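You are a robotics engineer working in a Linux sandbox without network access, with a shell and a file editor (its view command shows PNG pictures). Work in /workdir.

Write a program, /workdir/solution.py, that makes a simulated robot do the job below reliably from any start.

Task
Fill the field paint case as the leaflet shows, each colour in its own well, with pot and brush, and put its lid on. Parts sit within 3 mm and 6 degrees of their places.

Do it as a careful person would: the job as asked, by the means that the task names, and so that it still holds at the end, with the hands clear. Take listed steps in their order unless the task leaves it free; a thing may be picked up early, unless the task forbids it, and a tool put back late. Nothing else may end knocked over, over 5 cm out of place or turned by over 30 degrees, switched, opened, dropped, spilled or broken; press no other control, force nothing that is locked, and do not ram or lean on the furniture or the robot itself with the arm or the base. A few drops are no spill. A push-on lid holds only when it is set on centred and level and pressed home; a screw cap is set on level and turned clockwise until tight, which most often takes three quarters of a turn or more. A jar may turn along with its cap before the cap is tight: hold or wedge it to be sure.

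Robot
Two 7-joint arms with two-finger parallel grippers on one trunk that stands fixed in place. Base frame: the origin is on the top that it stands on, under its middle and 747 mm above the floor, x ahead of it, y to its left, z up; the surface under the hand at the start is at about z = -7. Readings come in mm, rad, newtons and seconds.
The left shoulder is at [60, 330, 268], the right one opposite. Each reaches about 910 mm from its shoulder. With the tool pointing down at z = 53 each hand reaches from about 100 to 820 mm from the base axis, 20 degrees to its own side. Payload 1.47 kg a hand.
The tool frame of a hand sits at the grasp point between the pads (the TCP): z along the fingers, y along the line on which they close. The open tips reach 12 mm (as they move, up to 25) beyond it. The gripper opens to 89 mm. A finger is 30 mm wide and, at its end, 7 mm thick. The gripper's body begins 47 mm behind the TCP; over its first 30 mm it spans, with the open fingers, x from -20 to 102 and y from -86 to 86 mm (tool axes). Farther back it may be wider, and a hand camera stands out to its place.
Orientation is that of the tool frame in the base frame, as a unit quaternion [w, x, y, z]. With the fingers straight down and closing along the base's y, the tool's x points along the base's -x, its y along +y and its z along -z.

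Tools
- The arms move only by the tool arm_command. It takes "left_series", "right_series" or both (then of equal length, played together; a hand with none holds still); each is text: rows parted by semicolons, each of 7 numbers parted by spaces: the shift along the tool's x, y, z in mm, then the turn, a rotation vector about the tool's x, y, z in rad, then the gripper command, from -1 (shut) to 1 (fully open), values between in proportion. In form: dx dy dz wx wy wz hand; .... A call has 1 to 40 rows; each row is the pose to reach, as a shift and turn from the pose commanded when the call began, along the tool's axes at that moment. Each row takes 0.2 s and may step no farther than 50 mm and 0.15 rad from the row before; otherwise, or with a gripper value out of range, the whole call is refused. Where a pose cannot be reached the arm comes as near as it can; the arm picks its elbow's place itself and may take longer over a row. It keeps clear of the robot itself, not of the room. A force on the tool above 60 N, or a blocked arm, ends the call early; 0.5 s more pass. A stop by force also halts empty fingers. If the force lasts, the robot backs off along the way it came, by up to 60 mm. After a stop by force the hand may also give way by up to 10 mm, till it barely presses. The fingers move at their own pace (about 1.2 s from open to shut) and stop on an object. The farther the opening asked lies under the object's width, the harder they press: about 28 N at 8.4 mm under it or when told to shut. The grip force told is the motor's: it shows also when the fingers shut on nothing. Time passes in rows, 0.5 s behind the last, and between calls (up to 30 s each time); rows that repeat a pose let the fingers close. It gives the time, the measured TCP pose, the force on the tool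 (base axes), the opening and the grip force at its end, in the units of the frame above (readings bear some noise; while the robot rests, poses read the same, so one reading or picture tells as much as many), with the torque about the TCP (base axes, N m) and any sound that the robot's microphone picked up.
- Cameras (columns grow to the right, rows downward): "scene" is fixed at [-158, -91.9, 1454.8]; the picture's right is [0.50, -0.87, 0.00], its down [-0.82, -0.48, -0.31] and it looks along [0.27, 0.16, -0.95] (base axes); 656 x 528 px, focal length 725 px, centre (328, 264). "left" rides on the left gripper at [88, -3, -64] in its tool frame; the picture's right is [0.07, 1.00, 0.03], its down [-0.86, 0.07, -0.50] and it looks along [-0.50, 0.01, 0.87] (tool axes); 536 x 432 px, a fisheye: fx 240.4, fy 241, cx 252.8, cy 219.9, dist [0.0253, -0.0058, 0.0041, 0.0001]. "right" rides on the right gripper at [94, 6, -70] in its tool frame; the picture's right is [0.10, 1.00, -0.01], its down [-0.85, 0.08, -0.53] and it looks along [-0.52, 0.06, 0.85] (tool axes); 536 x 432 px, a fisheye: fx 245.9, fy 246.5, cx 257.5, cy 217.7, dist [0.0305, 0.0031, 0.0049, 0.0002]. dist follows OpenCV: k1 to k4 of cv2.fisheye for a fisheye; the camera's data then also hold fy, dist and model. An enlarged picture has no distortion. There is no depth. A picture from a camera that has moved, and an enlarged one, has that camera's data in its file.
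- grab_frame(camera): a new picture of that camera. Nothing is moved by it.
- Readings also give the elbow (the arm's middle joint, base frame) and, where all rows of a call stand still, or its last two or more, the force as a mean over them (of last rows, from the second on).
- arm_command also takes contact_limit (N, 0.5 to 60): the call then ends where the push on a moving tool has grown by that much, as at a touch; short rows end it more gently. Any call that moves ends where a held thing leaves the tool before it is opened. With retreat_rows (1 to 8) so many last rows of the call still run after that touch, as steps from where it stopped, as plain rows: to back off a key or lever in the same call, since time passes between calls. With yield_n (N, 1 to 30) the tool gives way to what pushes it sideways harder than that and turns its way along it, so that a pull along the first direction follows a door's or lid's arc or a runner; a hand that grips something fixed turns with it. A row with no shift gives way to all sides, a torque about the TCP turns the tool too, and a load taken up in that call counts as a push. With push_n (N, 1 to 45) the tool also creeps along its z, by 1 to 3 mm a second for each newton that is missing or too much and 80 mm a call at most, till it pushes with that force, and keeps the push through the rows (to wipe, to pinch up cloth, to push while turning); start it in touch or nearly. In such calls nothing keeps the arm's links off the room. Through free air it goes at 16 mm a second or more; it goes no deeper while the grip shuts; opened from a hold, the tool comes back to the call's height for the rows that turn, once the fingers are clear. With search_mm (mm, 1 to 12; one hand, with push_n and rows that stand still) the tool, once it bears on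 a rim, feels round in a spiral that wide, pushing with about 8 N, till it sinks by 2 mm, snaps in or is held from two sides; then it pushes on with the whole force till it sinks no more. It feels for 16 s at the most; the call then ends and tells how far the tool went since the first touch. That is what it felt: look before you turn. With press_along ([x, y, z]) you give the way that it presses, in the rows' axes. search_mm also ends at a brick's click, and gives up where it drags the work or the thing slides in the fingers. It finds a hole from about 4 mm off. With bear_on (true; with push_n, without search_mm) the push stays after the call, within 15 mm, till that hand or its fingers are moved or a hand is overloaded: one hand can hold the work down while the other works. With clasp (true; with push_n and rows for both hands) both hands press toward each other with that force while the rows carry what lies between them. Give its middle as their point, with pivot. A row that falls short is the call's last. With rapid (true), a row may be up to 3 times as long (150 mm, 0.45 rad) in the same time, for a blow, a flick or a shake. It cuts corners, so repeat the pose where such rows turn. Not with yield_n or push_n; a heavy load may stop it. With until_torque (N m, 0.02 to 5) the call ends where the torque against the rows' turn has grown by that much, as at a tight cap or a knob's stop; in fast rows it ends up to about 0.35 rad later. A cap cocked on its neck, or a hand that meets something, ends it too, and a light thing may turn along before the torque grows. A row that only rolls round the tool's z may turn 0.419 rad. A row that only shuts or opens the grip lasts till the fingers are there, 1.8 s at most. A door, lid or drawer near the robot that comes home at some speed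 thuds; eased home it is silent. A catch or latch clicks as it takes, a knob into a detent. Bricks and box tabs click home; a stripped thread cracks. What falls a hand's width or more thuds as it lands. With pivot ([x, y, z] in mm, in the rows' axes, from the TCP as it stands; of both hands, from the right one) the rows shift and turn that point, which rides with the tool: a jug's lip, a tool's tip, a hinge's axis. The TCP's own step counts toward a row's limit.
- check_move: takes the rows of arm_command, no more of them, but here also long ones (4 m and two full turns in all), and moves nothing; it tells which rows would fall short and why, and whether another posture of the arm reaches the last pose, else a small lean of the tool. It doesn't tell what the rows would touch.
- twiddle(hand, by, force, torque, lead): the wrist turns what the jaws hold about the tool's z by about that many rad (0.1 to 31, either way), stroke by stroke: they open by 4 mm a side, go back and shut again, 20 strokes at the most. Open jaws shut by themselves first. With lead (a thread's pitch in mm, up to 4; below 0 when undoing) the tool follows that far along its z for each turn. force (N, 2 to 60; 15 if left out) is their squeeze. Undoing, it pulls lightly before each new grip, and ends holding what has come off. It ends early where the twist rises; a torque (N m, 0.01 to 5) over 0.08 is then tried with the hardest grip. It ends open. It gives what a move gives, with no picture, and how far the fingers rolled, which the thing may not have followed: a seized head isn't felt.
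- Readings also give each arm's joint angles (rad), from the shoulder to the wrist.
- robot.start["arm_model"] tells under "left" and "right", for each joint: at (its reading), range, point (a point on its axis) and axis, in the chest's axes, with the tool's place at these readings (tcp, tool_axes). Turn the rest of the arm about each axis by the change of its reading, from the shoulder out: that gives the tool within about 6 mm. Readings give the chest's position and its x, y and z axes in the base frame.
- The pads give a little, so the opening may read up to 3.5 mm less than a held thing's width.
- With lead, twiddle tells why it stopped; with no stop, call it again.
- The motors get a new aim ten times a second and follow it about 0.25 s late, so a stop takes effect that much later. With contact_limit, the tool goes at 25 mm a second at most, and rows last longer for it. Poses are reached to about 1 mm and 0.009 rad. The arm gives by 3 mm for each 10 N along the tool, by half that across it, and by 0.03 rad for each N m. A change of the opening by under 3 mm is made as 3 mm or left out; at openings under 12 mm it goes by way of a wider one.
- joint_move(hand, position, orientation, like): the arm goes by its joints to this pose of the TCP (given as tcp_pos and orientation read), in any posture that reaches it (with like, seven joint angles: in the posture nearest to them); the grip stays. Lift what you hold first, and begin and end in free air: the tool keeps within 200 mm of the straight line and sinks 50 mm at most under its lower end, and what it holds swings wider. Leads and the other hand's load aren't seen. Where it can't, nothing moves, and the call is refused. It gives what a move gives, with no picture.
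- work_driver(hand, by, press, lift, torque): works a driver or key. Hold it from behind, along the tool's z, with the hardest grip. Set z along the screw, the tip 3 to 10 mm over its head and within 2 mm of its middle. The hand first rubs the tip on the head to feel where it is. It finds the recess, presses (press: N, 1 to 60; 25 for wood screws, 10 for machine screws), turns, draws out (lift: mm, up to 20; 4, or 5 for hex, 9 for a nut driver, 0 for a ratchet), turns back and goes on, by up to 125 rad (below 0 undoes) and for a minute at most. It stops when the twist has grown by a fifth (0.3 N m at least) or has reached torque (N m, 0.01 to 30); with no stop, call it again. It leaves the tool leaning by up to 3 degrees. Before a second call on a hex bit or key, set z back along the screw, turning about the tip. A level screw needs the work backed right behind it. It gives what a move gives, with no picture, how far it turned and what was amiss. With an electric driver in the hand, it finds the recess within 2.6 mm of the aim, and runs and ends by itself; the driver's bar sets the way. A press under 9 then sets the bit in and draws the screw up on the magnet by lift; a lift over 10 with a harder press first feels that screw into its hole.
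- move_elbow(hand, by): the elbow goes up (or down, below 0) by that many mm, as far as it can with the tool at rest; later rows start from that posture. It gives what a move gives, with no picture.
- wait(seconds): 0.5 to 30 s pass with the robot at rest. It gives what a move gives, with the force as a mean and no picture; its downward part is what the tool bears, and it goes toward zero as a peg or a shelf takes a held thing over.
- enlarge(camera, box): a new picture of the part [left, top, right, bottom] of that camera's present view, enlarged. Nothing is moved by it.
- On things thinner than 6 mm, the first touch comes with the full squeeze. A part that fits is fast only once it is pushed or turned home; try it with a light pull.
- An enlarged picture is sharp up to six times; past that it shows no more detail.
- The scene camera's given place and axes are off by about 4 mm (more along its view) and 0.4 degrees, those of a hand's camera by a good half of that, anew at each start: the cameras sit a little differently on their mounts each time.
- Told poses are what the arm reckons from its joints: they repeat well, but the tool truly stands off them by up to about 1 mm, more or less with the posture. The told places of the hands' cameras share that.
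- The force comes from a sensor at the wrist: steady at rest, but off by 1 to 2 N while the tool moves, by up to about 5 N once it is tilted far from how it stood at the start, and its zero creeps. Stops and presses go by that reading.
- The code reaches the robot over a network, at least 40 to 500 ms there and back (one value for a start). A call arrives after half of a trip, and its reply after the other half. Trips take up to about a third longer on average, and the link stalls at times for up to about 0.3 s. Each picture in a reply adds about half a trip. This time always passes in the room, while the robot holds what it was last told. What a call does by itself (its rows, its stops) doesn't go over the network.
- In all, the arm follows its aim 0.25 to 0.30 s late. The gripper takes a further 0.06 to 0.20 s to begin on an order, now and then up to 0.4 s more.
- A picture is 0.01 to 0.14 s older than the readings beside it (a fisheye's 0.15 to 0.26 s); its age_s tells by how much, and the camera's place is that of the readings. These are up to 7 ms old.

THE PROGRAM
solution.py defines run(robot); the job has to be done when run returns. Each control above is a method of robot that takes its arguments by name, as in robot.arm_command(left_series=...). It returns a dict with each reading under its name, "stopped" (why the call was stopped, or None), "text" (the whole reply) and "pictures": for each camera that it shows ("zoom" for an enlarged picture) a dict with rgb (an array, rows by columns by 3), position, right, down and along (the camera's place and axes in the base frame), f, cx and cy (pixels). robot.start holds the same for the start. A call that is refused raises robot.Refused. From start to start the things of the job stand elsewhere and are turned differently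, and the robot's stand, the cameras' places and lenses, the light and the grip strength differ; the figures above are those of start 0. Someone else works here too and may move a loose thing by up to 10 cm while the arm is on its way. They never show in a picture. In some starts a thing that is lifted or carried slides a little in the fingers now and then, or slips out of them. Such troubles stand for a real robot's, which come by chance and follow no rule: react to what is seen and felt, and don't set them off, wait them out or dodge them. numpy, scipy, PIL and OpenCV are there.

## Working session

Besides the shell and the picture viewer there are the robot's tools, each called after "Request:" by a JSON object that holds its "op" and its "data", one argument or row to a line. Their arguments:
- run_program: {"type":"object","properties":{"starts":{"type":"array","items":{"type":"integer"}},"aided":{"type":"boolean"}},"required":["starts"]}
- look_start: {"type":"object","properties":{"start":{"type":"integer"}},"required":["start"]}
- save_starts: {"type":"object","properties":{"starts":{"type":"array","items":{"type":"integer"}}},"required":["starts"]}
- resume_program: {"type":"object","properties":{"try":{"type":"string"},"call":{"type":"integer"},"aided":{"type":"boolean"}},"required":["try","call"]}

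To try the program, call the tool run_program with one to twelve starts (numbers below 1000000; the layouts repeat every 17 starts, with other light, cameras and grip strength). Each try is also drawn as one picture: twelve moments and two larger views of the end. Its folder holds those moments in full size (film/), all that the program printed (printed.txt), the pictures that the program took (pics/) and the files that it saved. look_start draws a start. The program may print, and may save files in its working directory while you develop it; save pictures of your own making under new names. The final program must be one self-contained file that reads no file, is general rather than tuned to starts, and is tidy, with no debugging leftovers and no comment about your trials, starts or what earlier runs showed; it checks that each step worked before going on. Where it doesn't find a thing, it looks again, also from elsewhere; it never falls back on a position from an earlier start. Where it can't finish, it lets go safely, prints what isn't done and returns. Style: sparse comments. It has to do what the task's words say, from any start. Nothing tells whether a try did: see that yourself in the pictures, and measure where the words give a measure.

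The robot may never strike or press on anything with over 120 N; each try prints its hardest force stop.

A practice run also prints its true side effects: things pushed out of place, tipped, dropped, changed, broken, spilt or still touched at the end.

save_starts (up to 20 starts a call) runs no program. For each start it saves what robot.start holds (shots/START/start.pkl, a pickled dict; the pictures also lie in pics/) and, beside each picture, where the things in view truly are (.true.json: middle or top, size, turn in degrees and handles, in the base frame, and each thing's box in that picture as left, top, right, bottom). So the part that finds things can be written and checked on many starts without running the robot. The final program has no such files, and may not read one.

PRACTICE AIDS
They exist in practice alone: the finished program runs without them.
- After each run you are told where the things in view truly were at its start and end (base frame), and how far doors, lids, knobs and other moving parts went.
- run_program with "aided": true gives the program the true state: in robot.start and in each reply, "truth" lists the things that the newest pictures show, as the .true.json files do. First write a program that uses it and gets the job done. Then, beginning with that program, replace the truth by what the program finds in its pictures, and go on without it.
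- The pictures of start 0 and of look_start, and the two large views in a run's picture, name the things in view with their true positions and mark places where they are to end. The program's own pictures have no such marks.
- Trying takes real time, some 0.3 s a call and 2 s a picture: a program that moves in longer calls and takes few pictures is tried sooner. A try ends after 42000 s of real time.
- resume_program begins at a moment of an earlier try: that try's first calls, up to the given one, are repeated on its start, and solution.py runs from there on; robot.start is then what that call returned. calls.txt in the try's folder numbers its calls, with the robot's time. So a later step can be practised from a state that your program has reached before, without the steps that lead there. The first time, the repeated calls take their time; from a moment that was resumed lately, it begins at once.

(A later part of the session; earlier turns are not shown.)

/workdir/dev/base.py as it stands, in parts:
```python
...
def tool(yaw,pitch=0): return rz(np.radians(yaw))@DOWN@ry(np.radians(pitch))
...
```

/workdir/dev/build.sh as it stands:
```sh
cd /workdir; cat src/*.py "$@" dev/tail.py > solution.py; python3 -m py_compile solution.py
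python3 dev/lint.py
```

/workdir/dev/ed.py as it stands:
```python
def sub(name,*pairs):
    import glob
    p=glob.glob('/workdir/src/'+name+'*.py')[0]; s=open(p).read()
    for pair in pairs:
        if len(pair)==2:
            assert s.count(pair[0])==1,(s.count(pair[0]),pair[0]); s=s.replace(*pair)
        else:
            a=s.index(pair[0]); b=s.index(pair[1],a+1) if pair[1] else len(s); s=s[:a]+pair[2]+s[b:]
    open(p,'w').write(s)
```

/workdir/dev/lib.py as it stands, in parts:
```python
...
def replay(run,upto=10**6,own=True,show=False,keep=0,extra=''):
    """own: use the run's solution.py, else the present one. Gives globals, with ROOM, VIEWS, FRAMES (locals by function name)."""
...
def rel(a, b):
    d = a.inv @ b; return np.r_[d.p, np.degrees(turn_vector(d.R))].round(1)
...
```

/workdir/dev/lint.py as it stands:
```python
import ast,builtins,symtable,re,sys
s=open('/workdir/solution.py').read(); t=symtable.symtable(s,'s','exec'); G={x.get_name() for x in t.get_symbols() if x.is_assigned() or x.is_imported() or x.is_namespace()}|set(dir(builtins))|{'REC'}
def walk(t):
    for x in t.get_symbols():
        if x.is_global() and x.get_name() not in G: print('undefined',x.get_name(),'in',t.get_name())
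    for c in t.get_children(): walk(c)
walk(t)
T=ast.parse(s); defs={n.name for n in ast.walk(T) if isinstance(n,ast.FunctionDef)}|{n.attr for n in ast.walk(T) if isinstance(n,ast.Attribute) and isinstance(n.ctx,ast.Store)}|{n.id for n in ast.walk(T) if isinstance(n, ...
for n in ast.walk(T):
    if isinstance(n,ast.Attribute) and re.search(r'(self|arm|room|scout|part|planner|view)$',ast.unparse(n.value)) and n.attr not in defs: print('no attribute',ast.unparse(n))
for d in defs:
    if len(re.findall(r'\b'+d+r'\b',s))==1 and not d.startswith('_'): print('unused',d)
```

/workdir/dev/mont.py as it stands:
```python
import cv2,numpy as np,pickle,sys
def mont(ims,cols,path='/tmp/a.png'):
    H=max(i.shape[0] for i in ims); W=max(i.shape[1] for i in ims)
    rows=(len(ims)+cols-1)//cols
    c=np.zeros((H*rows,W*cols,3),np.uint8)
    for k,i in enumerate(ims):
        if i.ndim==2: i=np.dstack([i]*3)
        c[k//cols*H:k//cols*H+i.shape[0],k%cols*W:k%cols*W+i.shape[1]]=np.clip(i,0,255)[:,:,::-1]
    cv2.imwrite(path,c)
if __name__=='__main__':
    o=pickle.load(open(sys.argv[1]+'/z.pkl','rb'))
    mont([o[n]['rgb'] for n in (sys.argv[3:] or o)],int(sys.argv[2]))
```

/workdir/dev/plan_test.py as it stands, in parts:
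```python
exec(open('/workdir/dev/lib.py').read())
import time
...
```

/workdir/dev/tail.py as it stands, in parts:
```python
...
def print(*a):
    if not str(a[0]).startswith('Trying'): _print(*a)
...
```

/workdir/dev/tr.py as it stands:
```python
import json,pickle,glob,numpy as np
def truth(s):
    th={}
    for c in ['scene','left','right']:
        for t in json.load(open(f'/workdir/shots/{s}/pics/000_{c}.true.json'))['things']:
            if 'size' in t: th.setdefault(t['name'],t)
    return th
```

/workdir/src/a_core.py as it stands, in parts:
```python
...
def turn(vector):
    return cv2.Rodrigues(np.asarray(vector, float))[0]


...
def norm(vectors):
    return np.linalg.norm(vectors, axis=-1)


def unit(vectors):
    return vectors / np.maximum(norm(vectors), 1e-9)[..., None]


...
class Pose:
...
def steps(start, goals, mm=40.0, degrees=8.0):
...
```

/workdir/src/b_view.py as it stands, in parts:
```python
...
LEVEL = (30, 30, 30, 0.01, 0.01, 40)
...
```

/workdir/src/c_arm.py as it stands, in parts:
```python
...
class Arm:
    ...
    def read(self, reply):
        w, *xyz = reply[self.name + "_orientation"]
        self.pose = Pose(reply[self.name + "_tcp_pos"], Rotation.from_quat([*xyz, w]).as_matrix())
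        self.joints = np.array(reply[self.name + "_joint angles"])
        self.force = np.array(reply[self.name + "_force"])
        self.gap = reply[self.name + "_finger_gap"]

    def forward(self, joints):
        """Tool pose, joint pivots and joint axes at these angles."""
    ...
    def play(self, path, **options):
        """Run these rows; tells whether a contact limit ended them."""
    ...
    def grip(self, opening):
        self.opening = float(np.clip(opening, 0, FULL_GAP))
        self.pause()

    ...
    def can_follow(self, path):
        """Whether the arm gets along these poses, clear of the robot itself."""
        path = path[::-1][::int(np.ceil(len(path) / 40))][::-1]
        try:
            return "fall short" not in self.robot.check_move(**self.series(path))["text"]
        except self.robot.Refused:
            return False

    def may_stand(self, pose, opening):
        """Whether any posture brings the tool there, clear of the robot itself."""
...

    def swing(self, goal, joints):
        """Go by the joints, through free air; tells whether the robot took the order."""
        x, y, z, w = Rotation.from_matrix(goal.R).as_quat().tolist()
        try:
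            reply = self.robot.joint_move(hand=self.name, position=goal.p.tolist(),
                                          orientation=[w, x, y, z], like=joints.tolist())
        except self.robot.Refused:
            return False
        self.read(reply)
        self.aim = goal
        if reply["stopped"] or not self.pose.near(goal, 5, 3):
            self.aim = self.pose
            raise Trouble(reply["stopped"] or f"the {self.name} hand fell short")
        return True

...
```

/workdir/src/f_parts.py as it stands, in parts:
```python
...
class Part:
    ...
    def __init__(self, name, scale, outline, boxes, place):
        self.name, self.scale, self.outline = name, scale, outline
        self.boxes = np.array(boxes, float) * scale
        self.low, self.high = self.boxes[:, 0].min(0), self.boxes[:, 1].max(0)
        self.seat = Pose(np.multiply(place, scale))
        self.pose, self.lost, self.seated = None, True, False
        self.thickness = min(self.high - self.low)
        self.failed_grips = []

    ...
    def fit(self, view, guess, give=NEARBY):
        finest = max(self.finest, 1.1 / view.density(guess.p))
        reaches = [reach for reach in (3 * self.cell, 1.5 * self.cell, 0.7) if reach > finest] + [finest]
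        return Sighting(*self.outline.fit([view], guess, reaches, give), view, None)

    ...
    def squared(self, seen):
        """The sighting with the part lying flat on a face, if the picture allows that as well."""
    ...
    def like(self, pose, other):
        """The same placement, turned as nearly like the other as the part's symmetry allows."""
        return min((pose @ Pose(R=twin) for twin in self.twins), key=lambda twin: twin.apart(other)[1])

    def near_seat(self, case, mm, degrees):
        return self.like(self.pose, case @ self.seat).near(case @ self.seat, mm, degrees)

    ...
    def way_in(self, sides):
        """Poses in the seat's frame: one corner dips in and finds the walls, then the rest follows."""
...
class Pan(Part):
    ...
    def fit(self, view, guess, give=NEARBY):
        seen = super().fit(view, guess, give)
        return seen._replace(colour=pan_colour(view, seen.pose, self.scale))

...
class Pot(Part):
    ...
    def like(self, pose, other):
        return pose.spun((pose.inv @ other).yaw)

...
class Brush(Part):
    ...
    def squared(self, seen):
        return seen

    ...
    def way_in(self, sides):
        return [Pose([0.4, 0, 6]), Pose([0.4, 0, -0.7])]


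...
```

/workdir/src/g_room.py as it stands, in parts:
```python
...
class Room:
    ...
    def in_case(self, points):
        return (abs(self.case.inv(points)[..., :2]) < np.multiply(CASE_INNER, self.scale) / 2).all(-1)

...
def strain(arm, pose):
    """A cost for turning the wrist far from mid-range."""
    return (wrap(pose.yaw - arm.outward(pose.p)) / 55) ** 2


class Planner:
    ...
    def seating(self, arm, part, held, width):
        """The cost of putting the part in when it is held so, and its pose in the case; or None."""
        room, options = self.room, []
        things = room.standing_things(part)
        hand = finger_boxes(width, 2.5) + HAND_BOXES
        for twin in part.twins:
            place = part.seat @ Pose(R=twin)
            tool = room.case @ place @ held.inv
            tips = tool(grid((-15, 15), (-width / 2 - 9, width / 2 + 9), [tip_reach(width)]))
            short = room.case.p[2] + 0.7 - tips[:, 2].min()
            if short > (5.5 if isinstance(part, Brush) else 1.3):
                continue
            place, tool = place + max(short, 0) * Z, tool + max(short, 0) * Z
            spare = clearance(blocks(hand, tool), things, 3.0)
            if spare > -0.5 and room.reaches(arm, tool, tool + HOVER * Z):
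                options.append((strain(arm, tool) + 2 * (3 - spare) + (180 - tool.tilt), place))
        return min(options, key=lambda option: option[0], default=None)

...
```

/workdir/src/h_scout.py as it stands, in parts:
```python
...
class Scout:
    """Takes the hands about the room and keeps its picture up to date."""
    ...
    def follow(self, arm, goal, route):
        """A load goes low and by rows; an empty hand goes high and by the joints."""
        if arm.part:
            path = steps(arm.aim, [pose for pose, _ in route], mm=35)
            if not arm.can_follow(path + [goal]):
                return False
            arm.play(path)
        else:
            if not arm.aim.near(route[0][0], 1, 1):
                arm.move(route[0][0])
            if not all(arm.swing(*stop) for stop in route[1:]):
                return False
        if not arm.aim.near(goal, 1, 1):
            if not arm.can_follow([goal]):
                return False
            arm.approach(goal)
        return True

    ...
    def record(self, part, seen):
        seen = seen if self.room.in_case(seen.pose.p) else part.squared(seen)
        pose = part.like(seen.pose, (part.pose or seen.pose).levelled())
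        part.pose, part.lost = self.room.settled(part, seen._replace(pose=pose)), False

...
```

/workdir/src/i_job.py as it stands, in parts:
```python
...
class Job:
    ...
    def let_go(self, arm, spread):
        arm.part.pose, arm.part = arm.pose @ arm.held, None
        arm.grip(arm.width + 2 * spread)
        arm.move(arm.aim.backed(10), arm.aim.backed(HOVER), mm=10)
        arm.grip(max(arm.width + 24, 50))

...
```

```bash
cd /workdir && cat src/i_job.py; cat dev/tail.py; cat dev/sum.py
```

```text
# ---------------------------------------------------------------- the job

class Job:
    def __init__(self, robot):
        self.room = Room([Arm(robot, "right"), Arm(robot, "left")])
        self.scout, self.planner = Scout(self.room), Planner(self.room)
        self.pans = []
        self.sides = itertools.cycle((0, 90, -90))
        self.corner_sides = itertools.cycle(np.array([(1, 1), (-1, -1), (1, -1), (-1, 1)], float))

    def insist(self, step, *arguments):
        """Do a step of the preparation; after trouble, find the case anew and start it over."""
        for _ in range(4):
            try:
                if self.room.case_in_doubt:
                    self.scout.find_case()
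                return step(*arguments)
            except Trouble as trouble:
                self.recover(trouble)
                self.room.case_in_doubt = True
        raise GiveUp("the work place cannot be made out")

    def calibrate_both(self):
        room = self.room
        better, other = sorted(room.arms, key=lambda arm: abs(norm((room.case.p - arm.shoulder)[:2]) - 430))
        self.scout.calibrate(better)
        self.scout.calibrate(other, room.scale)

    def prepare(self):
        room, scout = self.room, self.scout
        self.insist(self.calibrate_both)
        colours, tip_to_pot = self.insist(scout.read_leaflet)
        self.pans = [Pan(number, room.scale, colour) for number, colour in enumerate(colours)]
        room.parts = self.pans + [Brush(room.scale, tip_to_pot), Pot(room.scale), Lid(room.scale)]
        sightings = self.insist(scout.survey)
        costs = np.array([self.colour_costs(seen) - 0.3 * seen.quality for seen in sightings]).reshape(-1, len(WELLS))
        for found, number in zip(*linear_sum_assignment(costs)):
            pan, seen = self.pans[number], sightings[found]
            scout.record(pan, seen)
            note("assign", pan.name, pan.pose.p, pan.pose.tilt, seen.quality, seen.colour, pan.colour)
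            pan.colour = pan.colour if seen.colour is None else seen.colour

    def colour_costs(self, seen):
        if seen.colour is None:
            return np.full(len(self.pans), 0.2)
        return colour_gaps([seen.colour], [pan.colour for pan in self.pans])[0]

    def could_be(self, part, seen):
        """Whether the sighting is of this part rather than of another pan."""
        if not isinstance(part, Pan):
            return True
        costs = self.colour_costs(seen)
        taken = any(norm(self.room.place(pan).p - seen.pose.p) < 8 for pan in self.pans if not pan.lost and pan is not part)
        return not taken and costs[self.pans.index(part)] < costs.min() + 0.06

    def sighting(self, arm, part, give=NEARBY):
        return next((seen for seen in self.scout.examine(arm, part, part.pose, give) if self.could_be(part, seen)), None)

    def believe(self, part, seen):
        if seen is None:
            part.lost = True
            raise Trouble(f"the {part.name} is not where it was")
        self.scout.record(part, seen)

    def see(self, arm, part):
        """Look closely where the part should be."""
        self.believe(part, self.sighting(arm, part))

    def study(self, part):
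        """Look at the part aslant, from as many sides as it takes."""
        sightings = []
        for side in itertools.islice(self.sides, 3):
            if len(sightings) < part.looks:
                yaws = side + np.array([0, 25, -25, 50, -50])
                arm = self.scout.face(part.pose.p, 170 + norm(part.high), yaws, (-15, -5, 5, 15, 30, -25))
                sightings += filter(None, [arm and self.sighting(arm, part)])
        self.believe(part, part.crossed(sightings) if sightings else None)

    def search(self, part):
        """Look for a lost part, first near its last place, then over the whole table."""
        room, scout = self.room, self.scout
        last = (part.pose or room.case).at_height(room.board_top).p
        looks = [(np.maximum(last, [100, -2e3, -2e3]), look) for look in LOOKS]
        for second_look in (False, True):
            places = sorted(scout.table_places(second_look), key=lambda place: norm(place - last))
            looks += [(place, LOOKS[second_look]) for place in places]
        for target, look in looks:
            for _, seen in scout.scan(target, [part], *look)[1]:
                if part.lost and self.could_be(part, seen):
                    scout.record(part, seen)
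                elif seen.colour is not None:
                    other = self.pans[self.colour_costs(seen).argmin()]
                    if other is not part and not other.seated:
                        scout.record(other, seen)
            if not part.lost:
                return
        raise GiveUp(f"the {part.name} is nowhere to be seen")

    def choose_grip(self, part):
        barred = []
        for grip in self.planner.grips_for(part):
            arm, tool = grip.arm, part.pose @ grip.tool
            if any(arm is other and tool.near(pose, 8, 8) for other, pose in barred):
                continue
            if self.room.route(arm, tool.backed(HOVER)):
                self.scout.park(self.room.other(arm))
                if arm.may_stand(tool, grip.width + 24):
                    return grip
            note("no stand", arm.name, grip.cost)
            barred.append((arm, tool))
        part.lost, part.failed_grips = True, []
        raise Trouble(f"there is no room to take the {part.name}")

    def pick(self, part):
        """Take the part; gives the arm that holds it, or None if it sits in its place already."""
        grip = self.choose_grip(part)
        arm, planned = grip.arm, part.pose
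        note("grip", part.name, arm.name, grip.cost, grip.width, grip.spread, rel(Pose(R=FINGERS_DOWN), grip.tool))
        part.failed_grips.append((arm, planned @ grip.tool))
        if not self.scout.travel(arm, (planned @ grip.tool).backed(HOVER)):
            raise Trouble(f"there is no way to the {part.name}")
        arm.grip(max(grip.width + 24, 50))
        if not part.near_seat(self.room.case, 6, 8):
            self.see(arm, part)
        elif self.confirm(arm, part):
            return None
        tool = part.pose @ grip.tool
        if not planned.near(part.pose, 8, 8) or not self.planner.fits(self.room.obstacles(part), tool, grip, 0.0, -0.5):
            part.failed_grips.pop()
            raise Trouble(f"the {part.name} lies otherwise than it seemed")
        if not arm.can_follow([tool.backed(20), tool]):
            raise Trouble(f"the {arm.name} hand cannot get at the {part.name}")
        arm.opening = grip.width + 2 * grip.spread
        arm.move(tool.backed(22), tool.backed(22))
        arm.approach(tool)
        arm.grip(0)
        note("gap", arm.gap, arm.force)
        if not part.thickness - 3.5 < arm.gap < grip.width + 3:
            arm.grip(grip.width + 2 * grip.spread)
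            raise Trouble(f"the fingers missed the {part.name}")
        part.failed_grips.pop()
        arm.part, arm.held, arm.width = part, grip.tool.inv, grip.width
        arm.move(tool + 6 * Z, tool + HOVER * Z, mm=10)
        return arm

    def see_held(self, arm):
        """Look how the part sits in the fingers."""
        part = arm.part
        arm.pause()
        view = arm.look(part.surroundings(arm.pose @ arm.held), masked=False)
        guess = view.tool @ arm.held
        seen = part.fit_held(view, guess, view.tool @ Pose((tip_reach(arm.width) - 4) * Z))
        note("held", part.name, seen.quality, rel(guess, part.like(seen.pose, guess)), arm.gap)
        if seen.quality > part.likely:
            arm.held = view.tool.inv @ part.like(seen.pose, guess)
        if arm.gap < part.thickness - 3.5:
            raise Trouble(f"the {part.name} has slipped out")
        return seen.quality > part.likely and abs(arm.gap - arm.width) < 3.5

    def let_go(self, arm, spread):
        arm.part.pose, arm.part = arm.pose @ arm.held, None
        arm.grip(arm.width + 2 * spread)
        arm.move(arm.aim.backed(10), arm.aim.backed(HOVER), mm=10)
        arm.grip(max(arm.width + 24, 50))

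    def set_down(self, arm):
        """Put the held part on a free spot of the board, to take it anew."""
        part = arm.part
        tool = self.planner.stopover(arm, part, arm.held, arm.width)
        if tool is None or not self.scout.travel(arm, tool + 45 * Z):
            raise Trouble(f"there is no place to set the {part.name} down")
        note("stopover", tool.p, tool.tilt, (tool @ arm.held).tilt)
        arm.approach(tool + 6 * Z)
        arm.move(tool + -3 * Z, mm=1.5, contact_limit=3)
        self.let_go(arm, 6.0)

    def seat(self, arm):
        """Carry the held part over its seat and put it in; tells whether it can go in as it is held."""
        room, part = self.room, arm.part
        for _ in range(3):
            seating = self.planner.seating(arm, part, arm.held, arm.width)
            hover = seating and room.case @ seating[1] @ arm.held.inv @ Pose(part.vantage)
            if not seating or not (arm.aim.near(hover, 12, 5) or self.scout.travel(arm, hover)):
                return False
            held, case = arm.held, room.case
            if not self.see_held(arm):
                return False
            self.scout.see_case(arm)
            seating = self.planner.seating(arm, part, arm.held, arm.width)
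            if seating and held.near(arm.held, 3, 4) and case.near(room.case, 6, 3):
                self.insert(arm, room.case @ seating[1])
                return True
        return False

    def insert(self, arm, place):
        part = arm.part
        entry, *path = [place @ pose @ arm.held.inv for pose in part.way_in(next(self.corner_sides))]

        def stands_out():
            foot = corners(part.low, part.high * [1, 1, 0] + part.low * Z)
            return ((place.inv @ arm.pose @ arm.held)(foot) - foot)[:, 2].mean()

        arm.approach(entry)
        arm.move(*path, mm=0.8, degrees=1.5)
        note("insert", part.name, stands_out(), arm.force, rel(place, arm.pose @ arm.held))
        if stands_out() > 1.5:
            arm.move(*[place.spun(yaw) @ place.inv @ path[-1] for yaw in (2, -2, 0)], degrees=0.7)
            note("wiggle", stands_out(), arm.force, rel(place, arm.pose @ arm.held))
        if stands_out() > 1.5:
            raise Trouble(f"the {part.name} did not go in")
        if part.push:
            arm.move(path[-1] + -0.5 * part.push * Z, mm=1.0, contact_limit=part.push)
            note("pressed", stands_out(), arm.force, arm.gap)
            arm.move(arm.aim.at_height(arm.pose.p[2]), mm=3.0)
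        self.let_go(arm, 2.5)
        self.confirm(arm, part)

    def confirm(self, arm, part):
        """Look whether the part sits in its place."""
        if not isinstance(part, Lid):
            self.scout.see_case(arm)
        part.pose = part.like(self.room.case @ part.seat, part.pose)
        self.see(arm, part)
        part.seated = part.sits(self.room.case)
        note("SEATED" if part.seated else "ASKEW", part.name, rel(self.room.case @ part.seat, part.like(part.pose, self.room.case @ part.seat)))
        return part.seated

    def recover(self, trouble):
        """Note what has left the fingers, and lift the hands clear."""
        print(f"Trying again: {trouble}")
        note("TROUBLE", str(trouble))
        for arm in self.room.arms:
            if arm.parked:
                continue
            with suppress(Trouble):
                arm.play([arm.aim] * 4)
            if arm.part and arm.gap < arm.part.thickness - 3.5:
                arm.part.pose, arm.part.lost, arm.part = arm.pose @ arm.held, True, None
            self.room.case_in_doubt |= arm.part is not None
            if clearance(arm.body(arm.aim), self.room.keep_out(arm)) < 0:
                with suppress(Trouble):
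                    arm.move(arm.aim + 25 * Z if arm.part else arm.aim.backed(25), mm=10)

    def try_once(self, part, look_first):
        room = self.room
        arm = room.carrier
        if room.case_in_doubt:
            with suppress(Trouble):
                self.scout.find_case()
        if arm is None:
            if room.case_in_doubt:
                raise GiveUp("the case is nowhere to be seen")
            if part.lost:
                self.search(part)
            if look_first:
                self.study(part)
            arm = self.pick(part)
        if arm and (room.case_in_doubt or not self.seat(arm)):
            self.see_held(arm)
            self.set_down(arm)

    def put_in(self, part):
        try:
            for attempt in range(14):
                if part.seated:
                    return
                try:
                    self.try_once(part, attempt > 0 or isinstance(part, Brush))
                except Trouble as trouble:
                    self.recover(trouble)
        except GiveUp as reason:
            print(f"Leaving the {part.name} for now: {reason}")
        self.empty_hands()

    def empty_hands(self):
        arm = self.room.carrier
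        with suppress(Trouble):
            if arm:
                self.set_down(arm)
        with suppress(Trouble):
            if arm and arm.part:
                arm.move(arm.aim.at_height(self.room.table_top), mm=4.0, contact_limit=3)
        with suppress(Trouble):
            if arm and arm.part:
                self.let_go(arm, 3.0)

    def inspect(self, parts):
        """Look from above whether these parts still sit in their places."""
        room = self.room
        arm = self.scout.face(room.case.p, 190, pitches=(-10, 0, -20, 10, 20, -30))
        if arm is None:
            raise Trouble("no camera gets above the case")
        self.scout.see_case(arm)
        for part in parts:
            part.pose = room.place(part)
            seen = self.sighting(arm, part, RESTING)
            if seen:
                self.scout.record(part, seen)
            part.seated = bool(seen) and part.sits(room.case)
            note("inspect", part.name, "ok" if part.seated else "ASKEW", rel(room.case @ part.seat, part.like(part.pose, room.case @ part.seat)))

    def work(self):
        self.prepare()
        *contents, lid = self.room.parts
        for _ in range(3):
            for part in contents:
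                self.put_in(part)
            self.insist(self.inspect, [part for part in contents if part.seated])
            if all(part.seated for part in contents):
                self.put_in(lid)
                return

    def finish(self):
        self.empty_hands()
        for arm in self.room.arms:
            with suppress(Trouble):
                self.scout.park(arm)
        missing = [part.name for part in self.room.parts if not part.seated]
        if not self.room.parts:
            print("Not done: nothing has been put into the case.")
        elif missing:
            print("Not done. Not in place: " + ", ".join(missing))
        else:
            print("Done: the case is filled and its lid is on.")


def run(robot):
    job = Job(robot)
    try:
        job.work()
    except (GiveUp, robot.Refused) as reason:
        print(f"Stopping: {reason}")
    finally:
        job.finish()


# ---- dev recorder
import pickle as _pk, time as _tm, traceback as _tb, resource as _rs
np.set_printoptions(precision=2, suppress=True, linewidth=170)
def rel(a, b):
    d = a.inv @ b; return np.r_[d.p, np.degrees(turn_vector(d.R))].round(1)
def note(*a):
    _print('#%d t%.0f' % (len(REC.log), REC.t), *['%.2f' % v if isinstance(v, float) else v for v in a], file=REC.notes, flush=True)
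class Rec:
    def __init__(s, robot):
        s._r = robot; s.start = robot.start; s.Refused = robot.Refused; s.log = []; s.truth = {}; s.t = 0; s._t(robot.start); s.notes = open('notes.txt', 'w')
    def _t(s, r):
        for t in r.get('truth') or []: s.truth[t['name']] = t
        s.t = r.get('t', s.t)
    def __getattr__(s, n):
        f = getattr(s._r, n)
        def g(**k):
            try: r = f(**k)
            except s.Refused as e:
                s.log.append((n, k, str(e))); note('REFUSED', n, e); raise
            s.log.append((n, k, {a: ({c: {x: y for x, y in p.items() if x != 'rgb'} for c, p in b.items()} if a == 'pictures' else b) for a, b in r.items()})); s._t(r)
            if r.get('stopped') and 'as was asked' not in r['stopped']: note('STOP', r['stopped'][:150])
            if n == 'check_move' and 'fall short' in r['text']: note('CHECK', r['text'][:200].replace('\n', ' '))
            for key in r:
                if 'leant' in key or 'sound' in key or 'heard' in key: note('SOUND', key, r[key])
            return r
        return g
_run = run
_print = print
def print(*a):
    if not str(a[0]).startswith('Trying'): _print(*a)
def run(robot):
    global REC
    REC = Rec(robot); t = _tm.time()
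    try: _run(REC)
    except Exception: note(_tb.format_exc()); print(_tb.format_exc()[-120:])
    finally:
        _pk.dump((dict(robot.start), REC.log), open('log.pkl', 'wb')); print('real %.0f s, cpu %.0f s, %d MB' % (_tm.time() - t, _tm.process_time(), _rs.getrusage(0).ru_maxrss / 1e3))
import sys,glob,re
for d in sorted(glob.glob('/workdir/runs/%03d_*'%int(sys.argv[1]))):
    if len(sys.argv)>2 and d.split('start')[-1] not in sys.argv[2:]: continue
    L=open(d+'/notes.txt').read().splitlines(); print('==',d.split('/')[-1],'seated',sum('SEATED' in l for l in L),L[-1][:80])
    last=None;n=0
    for l in L:
        if re.search('TROUBLE|ASKEW|STOP|REFUSED|SOUND|wiggle|stopover|Error',l):
            key=l.split(' ',2)[-1]
            if key!=last and n<25: print('  ',l[:130]); n+=1
            last=key
```

```bash
cd /workdir && python3 dev/sum.py 22 | cut -c1-150 | head -90; for d in runs/022_start*; do grep -n -A6 "ASKEW" $d/notes.txt | cut -c1-150 | head -16; done
```

```text
== 022_start0 seated 14 #807 t1049 stopover [ 369.81 -289.61   43.76] 180.00 0.33
   #218 t262 TROUBLE the pan 4 is not where it was
   #302 t382 stopover [226.31 231.16  37.92] 130.00 29.77
   #388 t508 stopover [ 226.42 -150.92   32.19] 172.00 0.73
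   #445 t583 stopover [ 221.36 -138.06   32.57] 162.00 0.48
   #488 t638 TROUBLE the pan 10 lies otherwise than it seemed
   #526 t691 TROUBLE the pan 11 is not where it was
   #558 t734 stopover [ 217.6  -125.31   28.99] 180.00 0.42
   #589 t782 wiggle -0.02 [0.2 0.2 0.2] [-0.3  0.  -0.   0.  -0.1  0.2]
   #723 t948 TROUBLE the right hand met something
   #807 t1049 stopover [ 369.81 -289.61   43.76] 180.00 0.33
== 022_start1 seated 14 #894 t1140 stopover [334.91  43.19  45.3 ] 180.00 0.17
   #233 t294 TROUBLE the right hand fell short
   #241 t309 wiggle -0.12 [0.1 0.5 1.4] [ 0.6  0.2 -0.1  0.3  0.   0. ]
   #284 t360 TROUBLE the pan 6 is not where it was
   #335 t422 stopover [279.61 604.33  34.84] 170.00 0.67
   #363 t460 wiggle 2.48 [ 0.  -1.5  7.2] [-0.3  2.   2.5  0.5  0.2  0.1]
   #363 t460 TROUBLE the pan 7 did not go in
   #377 t478 ASKEW pan 7 [-0.2 -0.5  0.9  0.   4.2 -0.1]
   #388 t489 ASKEW pan 7 [ 0.2 -0.6  0.6 -0.   4.4 -0.1]
   #427 t534 TROUBLE the left hand fell short
   #485 t606 stopover [279.3  608.19  30.03] 130.00 19.45
   #541 t682 stopover [230.42  30.23  34.16] 180.00 0.91
   #637 t813 ASKEW brush [ 3.2 -1.3 -0.   0.   0.  -0.4]
   #652 t835 REFUSED joint_move it found no way there; nothing moved
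   #652 t835 TROUBLE there is no way to the brush
   #668 t860 REFUSED joint_move it found no way there; nothing moved
   #668 t860 TROUBLE there is no way to the brush
   #685 t888 REFUSED joint_move it found no way there; nothing moved
   #685 t888 TROUBLE there is no way to the brush
   #701 t912 REFUSED joint_move it found no way there; nothing moved
   #701 t912 TROUBLE there is no way to the brush
   #715 t936 TROUBLE there is no room to take the brush
   #733 t961 REFUSED joint_move it found no way there; nothing moved
   #733 t961 TROUBLE there is no way to the brush
   #820 t1066 TROUBLE the left hand met something
   #894 t1140 stopover [334.91  43.19  45.3 ] 180.00 0.17
== 022_start2 seated 15 #666 t769 SEATED lid [-0.5 -0.3  0.4  0.1  0.1  0. ]
   #203 t222 TROUBLE the pan 3 lies otherwise than it seemed
   #281 t310 stopover [ 310.68 -479.76   36.82] 160.00 7.72
   #357 t404 stopover [236.19 130.36  30.1 ] 180.00 0.77
   #443 t503 stopover [ 287.2  -276.15   36.45] 160.00 2.15
== 022_start3 seated 14 #855 t1183 stopover [ 433.11 -283.92   44.01] 180.00 0.05
   #199 t262 wiggle 5.24 [ 0.4 -2.3  8.9] [ 4.   0.7  5.2  0.1 -0.7  0.2]
   #199 t262 TROUBLE the pan 3 did not go in
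   #250 t335 REFUSED joint_move it found no way there; nothing moved
   #250 t335 TROUBLE there is no way to the pan 5
   #371 t538 stopover [ 299.24 -252.61   33.92] 170.00 0.34
   #482 t692 stopover [ 302.02 -273.17   32.62] 170.00 0.71
   #566 t816 stopover [363.09 309.98  41.32] 160.00 10.56
   #594 t858 wiggle 2.30 [-0.6  3.4  9.2] [ 0.7 -0.1  2.3 -0.4  0.2  0. ]
   #594 t858 TROUBLE the pan 10 did not go in
   #773 t1086 TROUBLE the right hand met something
   #855 t1183 stopover [ 433.11 -283.92   44.01] 180.00 0.05
== 022_start4 seated 14 #668 t951 stopover [ 337.27 -261.34   43.95] 180.00 0.15
   #422 t613 stopover [ 248.97 -145.79   31.12] 180.00 0.25
   #586 t845 TROUBLE the right hand met something
   #668 t951 stopover [ 337.27 -261.34   43.95] 180.00 0.15
== 022_start5 seated 15 #799 t975 stopover [ 426.74 -311.48   44.83] 180.00 0.16
   #274 t324 REFUSED joint_move it found no way there; nothing moved
   #274 t324 TROUBLE there is no way to the pan 6
   #285 t343 REFUSED joint_move it found no way there; nothing moved
   #285 t343 TROUBLE there is no way to the pan 6
   #311 t380 stopover [237.75 186.2   36.24] 160.00 1.00
   #383 t476 TROUBLE there is no way to the pan 8
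   #411 t521 stopover [ 313.21 -401.06   38.96] 160.00 8.52
   #489 t619 stopover [232.7  272.93  35.59] 172.00 0.97
   #654 t836 inspect pan 2 ASKEW [-0.3 -0.6  0.8 -3.1  6.   0.1]
   #717 t888 TROUBLE the right hand met something
   #799 t975 stopover [ 426.74 -311.48   44.83] 180.00 0.16
141:#377 t478 ASKEW pan 7 [-0.2 -0.5  0.9  0.   4.2 -0.1]
142-#381 t483 exam pan 7 [288.88 406.94  19.18] 0.83 0.33 [ 0.2 -0.2 -1.  -0.3 -4.   0. ]
143-#382 t483 grip pan 7 left 9.32 32.70 5.00 [  0.    0.  -23.1   0.    0.    0. ]
144-#387 t489 case 0.78 [-0.  -0.3 -0.   0.  -0.  -0. ]
145-#388 t489 exam pan 7 [289.09 406.78  18.28] 0.69 4.42 [ 0.2 -0.6  0.6 -0.   4.4 -0.1]
146:#388 t489 ASKEW pan 7 [ 0.2 -0.6  0.6 -0.   4.4 -0.1]
147-#392 t494 gap 32.80 [0.2 0.4 0.2]
148-#395 t496 held pan 7 0.66 [ 0.8 -0.4 -0.6  0.5 -4.4  0.4] 32.80
149-#396 t496 case 0.71 [ 0.4  0.3 -0.2  0.   0.   0.1]
150-#398 t498 held pan 7 0.66 [ 0.1 -0.1 -0.1 -0.5 -0.1 -0.4] 32.80
151-#399 t498 case 0.71 [-0.1 -0.   0.   0.   0.  -0. ]
152-#401 t505 insert pan 7 -0.22 [-2.2  2.5  1.5] [-0.3  0.  -0.2 -0.1  0.1 -0. ]
--
236:#637 t813 ASKEW brush [ 3.2 -1.3 -0.   0.   0.  -0.4]
237-#641 t818 exam brush [242.28 340.95  18.37] 0.84 0.00 [-3.8  0.4 -0.   0.  -0.   0.2]
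238-#644 t821 exam brush [242.28 340.95  18.37] 0.79 0.00 [-2.1  0.1 -0.  -0.   0.   0.2]
242:#654 t836 inspect pan 2 ASKEW [-0.3 -0.6  0.8 -3.1  6.   0.1]
243-#655 t836 exam pan 3 [337.03  39.65  16.45] 0.82 1.33 [-0.1 -0.2  0.7  1.   0.8  0.2]
244-#655 t836 inspect pan 3 ok [-0.1 -0.2  0.7  1.   0.8  0.2]
245-#656 t836 exam pan 4 [340.45  12.92  16.45] 0.84 0.00 [ 27.1  -0.5  -0.    0.    0.  180. ]
246-#656 t836 inspect pan 4 ok [ 0.1 -0.4  0.7  0.   0.2  0.1]
247-#657 t836 exam pan 5 [343.88 -13.82  16.45] 0.84 0.00 [ 0.1 -0.6  0.  -0.   0.  -0. ]
248-#657 t836 inspect pan 5 ok [ 0.1 -0.6  0.  -0.   0.  -0. ]
```

```bash
cd /workdir && cat dev/lib.py | cut -c1-220
```

```text
import glob,sys,pickle
sys.path.insert(0,'/workdir/dev')
from mont import mont
from tr import truth
exec(''.join(open(f).read() for f in sorted(glob.glob('/workdir/src/*.py'))))
np.set_printoptions(precision=2,suppress=True,linewidth=170)
class Fake:
    Refused=KeyError
    def __init__(s,n): s.start=pickle.load(open(f'/workdir/shots/{n}/start.pkl','rb'))
def load_view(k):
    v=View(k,Pose(*k['cam']),Pose(*k['tool'])); v.hidden=np.unpackbits(k['hidden'])[:v.hidden.size].reshape(v.hidden.shape).copy(); v.tag=k['tag']; v.raw=k['rgb']; v.arm=k['arm']; return v
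class End(BaseException): pass
class Replay:
    """feeds a run's recorded replies; VIEWS[call] = View"""
    class Refused(Exception): pass
    def __init__(s,run,upto=10**6):
        s.run=run; s.start,s.log=pickle.load(open(run+'/log.pkl','rb')); s.n=0; s.upto=upto
        s.pics=iter(sorted(glob.glob(run+'/pics/*_zoom.png'),key=lambda f:int(f.split('/')[-1].split('_')[0])))
    def __getattr__(s,name):
        def f(**k):
            if s.n>=min(len(s.log),s.upto): raise End('end')
            n,k0,r=s.log[s.n]; s.n+=1
            if n!=name: raise End(f'diverged at {s.n}: {n} vs {name}')
            if isinstance(r,str): raise s.Refused(r)
            if name=='enlarge': r=dict(r,pictures={'zoom':dict(r['pictures']['zoom'],rgb=cv2.imread(next(s.pics))[:,:,::-1].copy())})
            return r
        return f
def replay(run,upto=10**6,own=True,show=False,keep=0,extra=''):
    """own: use the run's solution.py, else the present one. Gives globals, with ROOM, VIEWS, FRAMES (locals by function name)."""
    text=open(run+'/solution.py' if own else '/workdir/solution.py').read().split('# ---- dev recorder')[0]
    R=Replay(run,upto); G={'VIEWS':{}}; exec(compile(text+extra,'sol','exec'),G)
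    G['Job'].finish=lambda s:0
    G['rel']=rel; G['note']=lambda *a: show and print('#%d'%R.n,*['%.2f'%v if isinstance(v,float) else v for v in a])
    init=G['View'].__init__; rinit=G['Room'].__init__
    def i2(self,p,*a):
        init(self,p,*a); self.raw=p['rgb']
        if R.n>=keep: G['VIEWS'][R.n]=self
    def r2(self,*a): rinit(self,*a); G['ROOM']=self
    G['View'].__init__=i2; G['Room'].__init__=r2
    try: G['run'](R)
    except End as e:
        print(e); tb=e.__traceback__; G['FRAMES']={}
        while tb: G['FRAMES'][tb.tb_frame.f_code.co_name]=dict(tb.tb_frame.f_locals); tb=tb.tb_next
    return G
def rel(a, b):
    d = a.inv @ b; return np.r_[d.p, np.degrees(turn_vector(d.R))].round(1)
def draw(v,outline=None,pose=None,reach=0.5):
    im=v.raw.copy(); im[v.hidden>0]//=2
    if outline:
        for q in v.project(pose(outline.visible(pose.inv(v.camera.p))[0])): cv2.circle(im,(int(q[0]*16),int(q[1]*16)),12,(255,0,0),-1,shift=4)
        for q in outline.match(v,pose,reach)[1]: cv2.circle(im,(int(q[0]*16),int(q[1]*16)),12,(0,255,0),-1,shift=4)
    return im
```

```bash
cd /workdir && cat > /tmp/t.py <<'E'
exec(open('/workdir/dev/lib.py').read())
extra='''
_rec=Scout.record
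def rec(self,part,seen):
    if self.room.in_case(seen.pose.p) and isinstance(part,Pan) and seen.pose.tilt>2.2:
        pose=seen.pose
        upward = max([*pose.R.T, *-pose.R.T], key=lambda axis: axis[2])
        R = turn(unit(np.cross(upward, Z)) * np.arccos(min(upward[2], 1.0)))
        top = pose.p + upward * (abs(upward @ pose.R) @ part.high)
        flat = part.fit(seen.view, Pose(top + R @ (pose.p - top), R @ pose.R), LEVEL)
        print(part.name,'tilt %.1f q %.2f flat %.2f'%(pose.tilt,seen.quality,flat.quality),rel(self.room.case@part.seat,part.like(flat.pose,self.room.case@part.seat)))
    return _rec(self,part,seen)
Scout.record=rec
'''
for r in sys.argv[1:]: replay(r,extra=extra,keep=10**6)
E
(timeout 550 python3 /tmp/t.py runs/022_start1 | grep -v Trying) & (timeout 550 python3 /tmp/t.py runs/022_start5 | grep -v Trying); wait
```

```text
pan 2 tilt 6.7 q 0.80 flat 0.82 [ 0.2 -0.4  0.8 -0.   0.   0.1]
pan 7 tilt 4.2 q 0.72 flat 0.72 [ 0.3 -0.5  0.1 -0.   0.  -0.1]
pan 7 tilt 4.4 q 0.69 flat 0.70 [ 0.4 -0.6  0.1 -0.   0.  -0.1]
```

```bash
cd /workdir && cat > /tmp/e.py <<'E'
exec(open('/workdir/dev/ed.py').read())
sub('c',('''    def swing(self, goal, joints):
        """Go by the joints, through free air; tells whether the robot took the order."""
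''','''    def glide(self, poses, *onward):
        """Go along these poses by rows, if the arm can and gets onward from there; tells whether it went."""
        path = steps(self.aim, poses, mm=35)
        possible = self.can_follow([*path, *onward])
        if possible:
            self.play(path)
        return possible

    def swing(self, goal, joints):
        """Go by the joints, through free air; tells whether there was a way."""
'''),('''        except self.robot.Refused:
            return False
        self.read(reply)''','''        except self.robot.Refused:
            between = np.linspace(self.joints, joints, 10)[1:-1]
            return self.glide([self.forward(angles)[0] for angles in between] + [goal])
        self.read(reply)'''))
sub('h',('''            path = steps(arm.aim, [pose for pose, _ in route], mm=35)
            if not arm.can_follow(path + [goal]):
                return False
            arm.play(path)
''','''            if not arm.glide([pose for pose, _ in route], goal):
                return False
'''),('''        seen = seen if self.room.in_case(seen.pose.p) else part.squared(seen)
''','''        if part.felt_home or not self.room.in_case(seen.pose.p):
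            seen = part.squared(seen)
'''))
sub('f',('''        self.pose, self.lost, self.seated = None, True, False
''','''        self.pose, self.lost = None, True
        self.felt_home = self.seated = False
'''))
sub('g',('''                options.append((strain(arm, tool) + 2 * (3 - spare) + (180 - tool.tilt), place))''',
'''                cramp = max(0.0, abs(norm((tool.p - arm.shoulder)[:2]) - 455) - 205) / 5
                options.append((strain(arm, tool) + cramp + 2 * (3 - spare) + (180 - tool.tilt), place))'''))
sub('i',('''        if not part.near_seat(self.room.case, 6, 8):
''','''        if not (part.felt_home and part.near_seat(self.room.case, 6, 8)):
'''),('''        arm.opening = grip.width + 2 * grip.spread
''','''        arm.opening, part.felt_home = grip.width + 2 * grip.spread, False
'''),('''        entry, *path = [place @ pose @ arm.held.inv for pose in part.way_in(next(self.corner_sides))]
''','''        for sides in itertools.islice(self.corner_sides, 4):
            entry, *path = [place @ pose @ arm.held.inv for pose in part.way_in(sides)]
            if arm.can_follow([entry, *path]):
                break
'''),('''        self.let_go(arm, 2.5)
''','''        part.felt_home = True
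        self.let_go(arm, 2.5)
'''))
E
python3 /tmp/e.py && sh dev/build.sh
```

```text
(no output)
```

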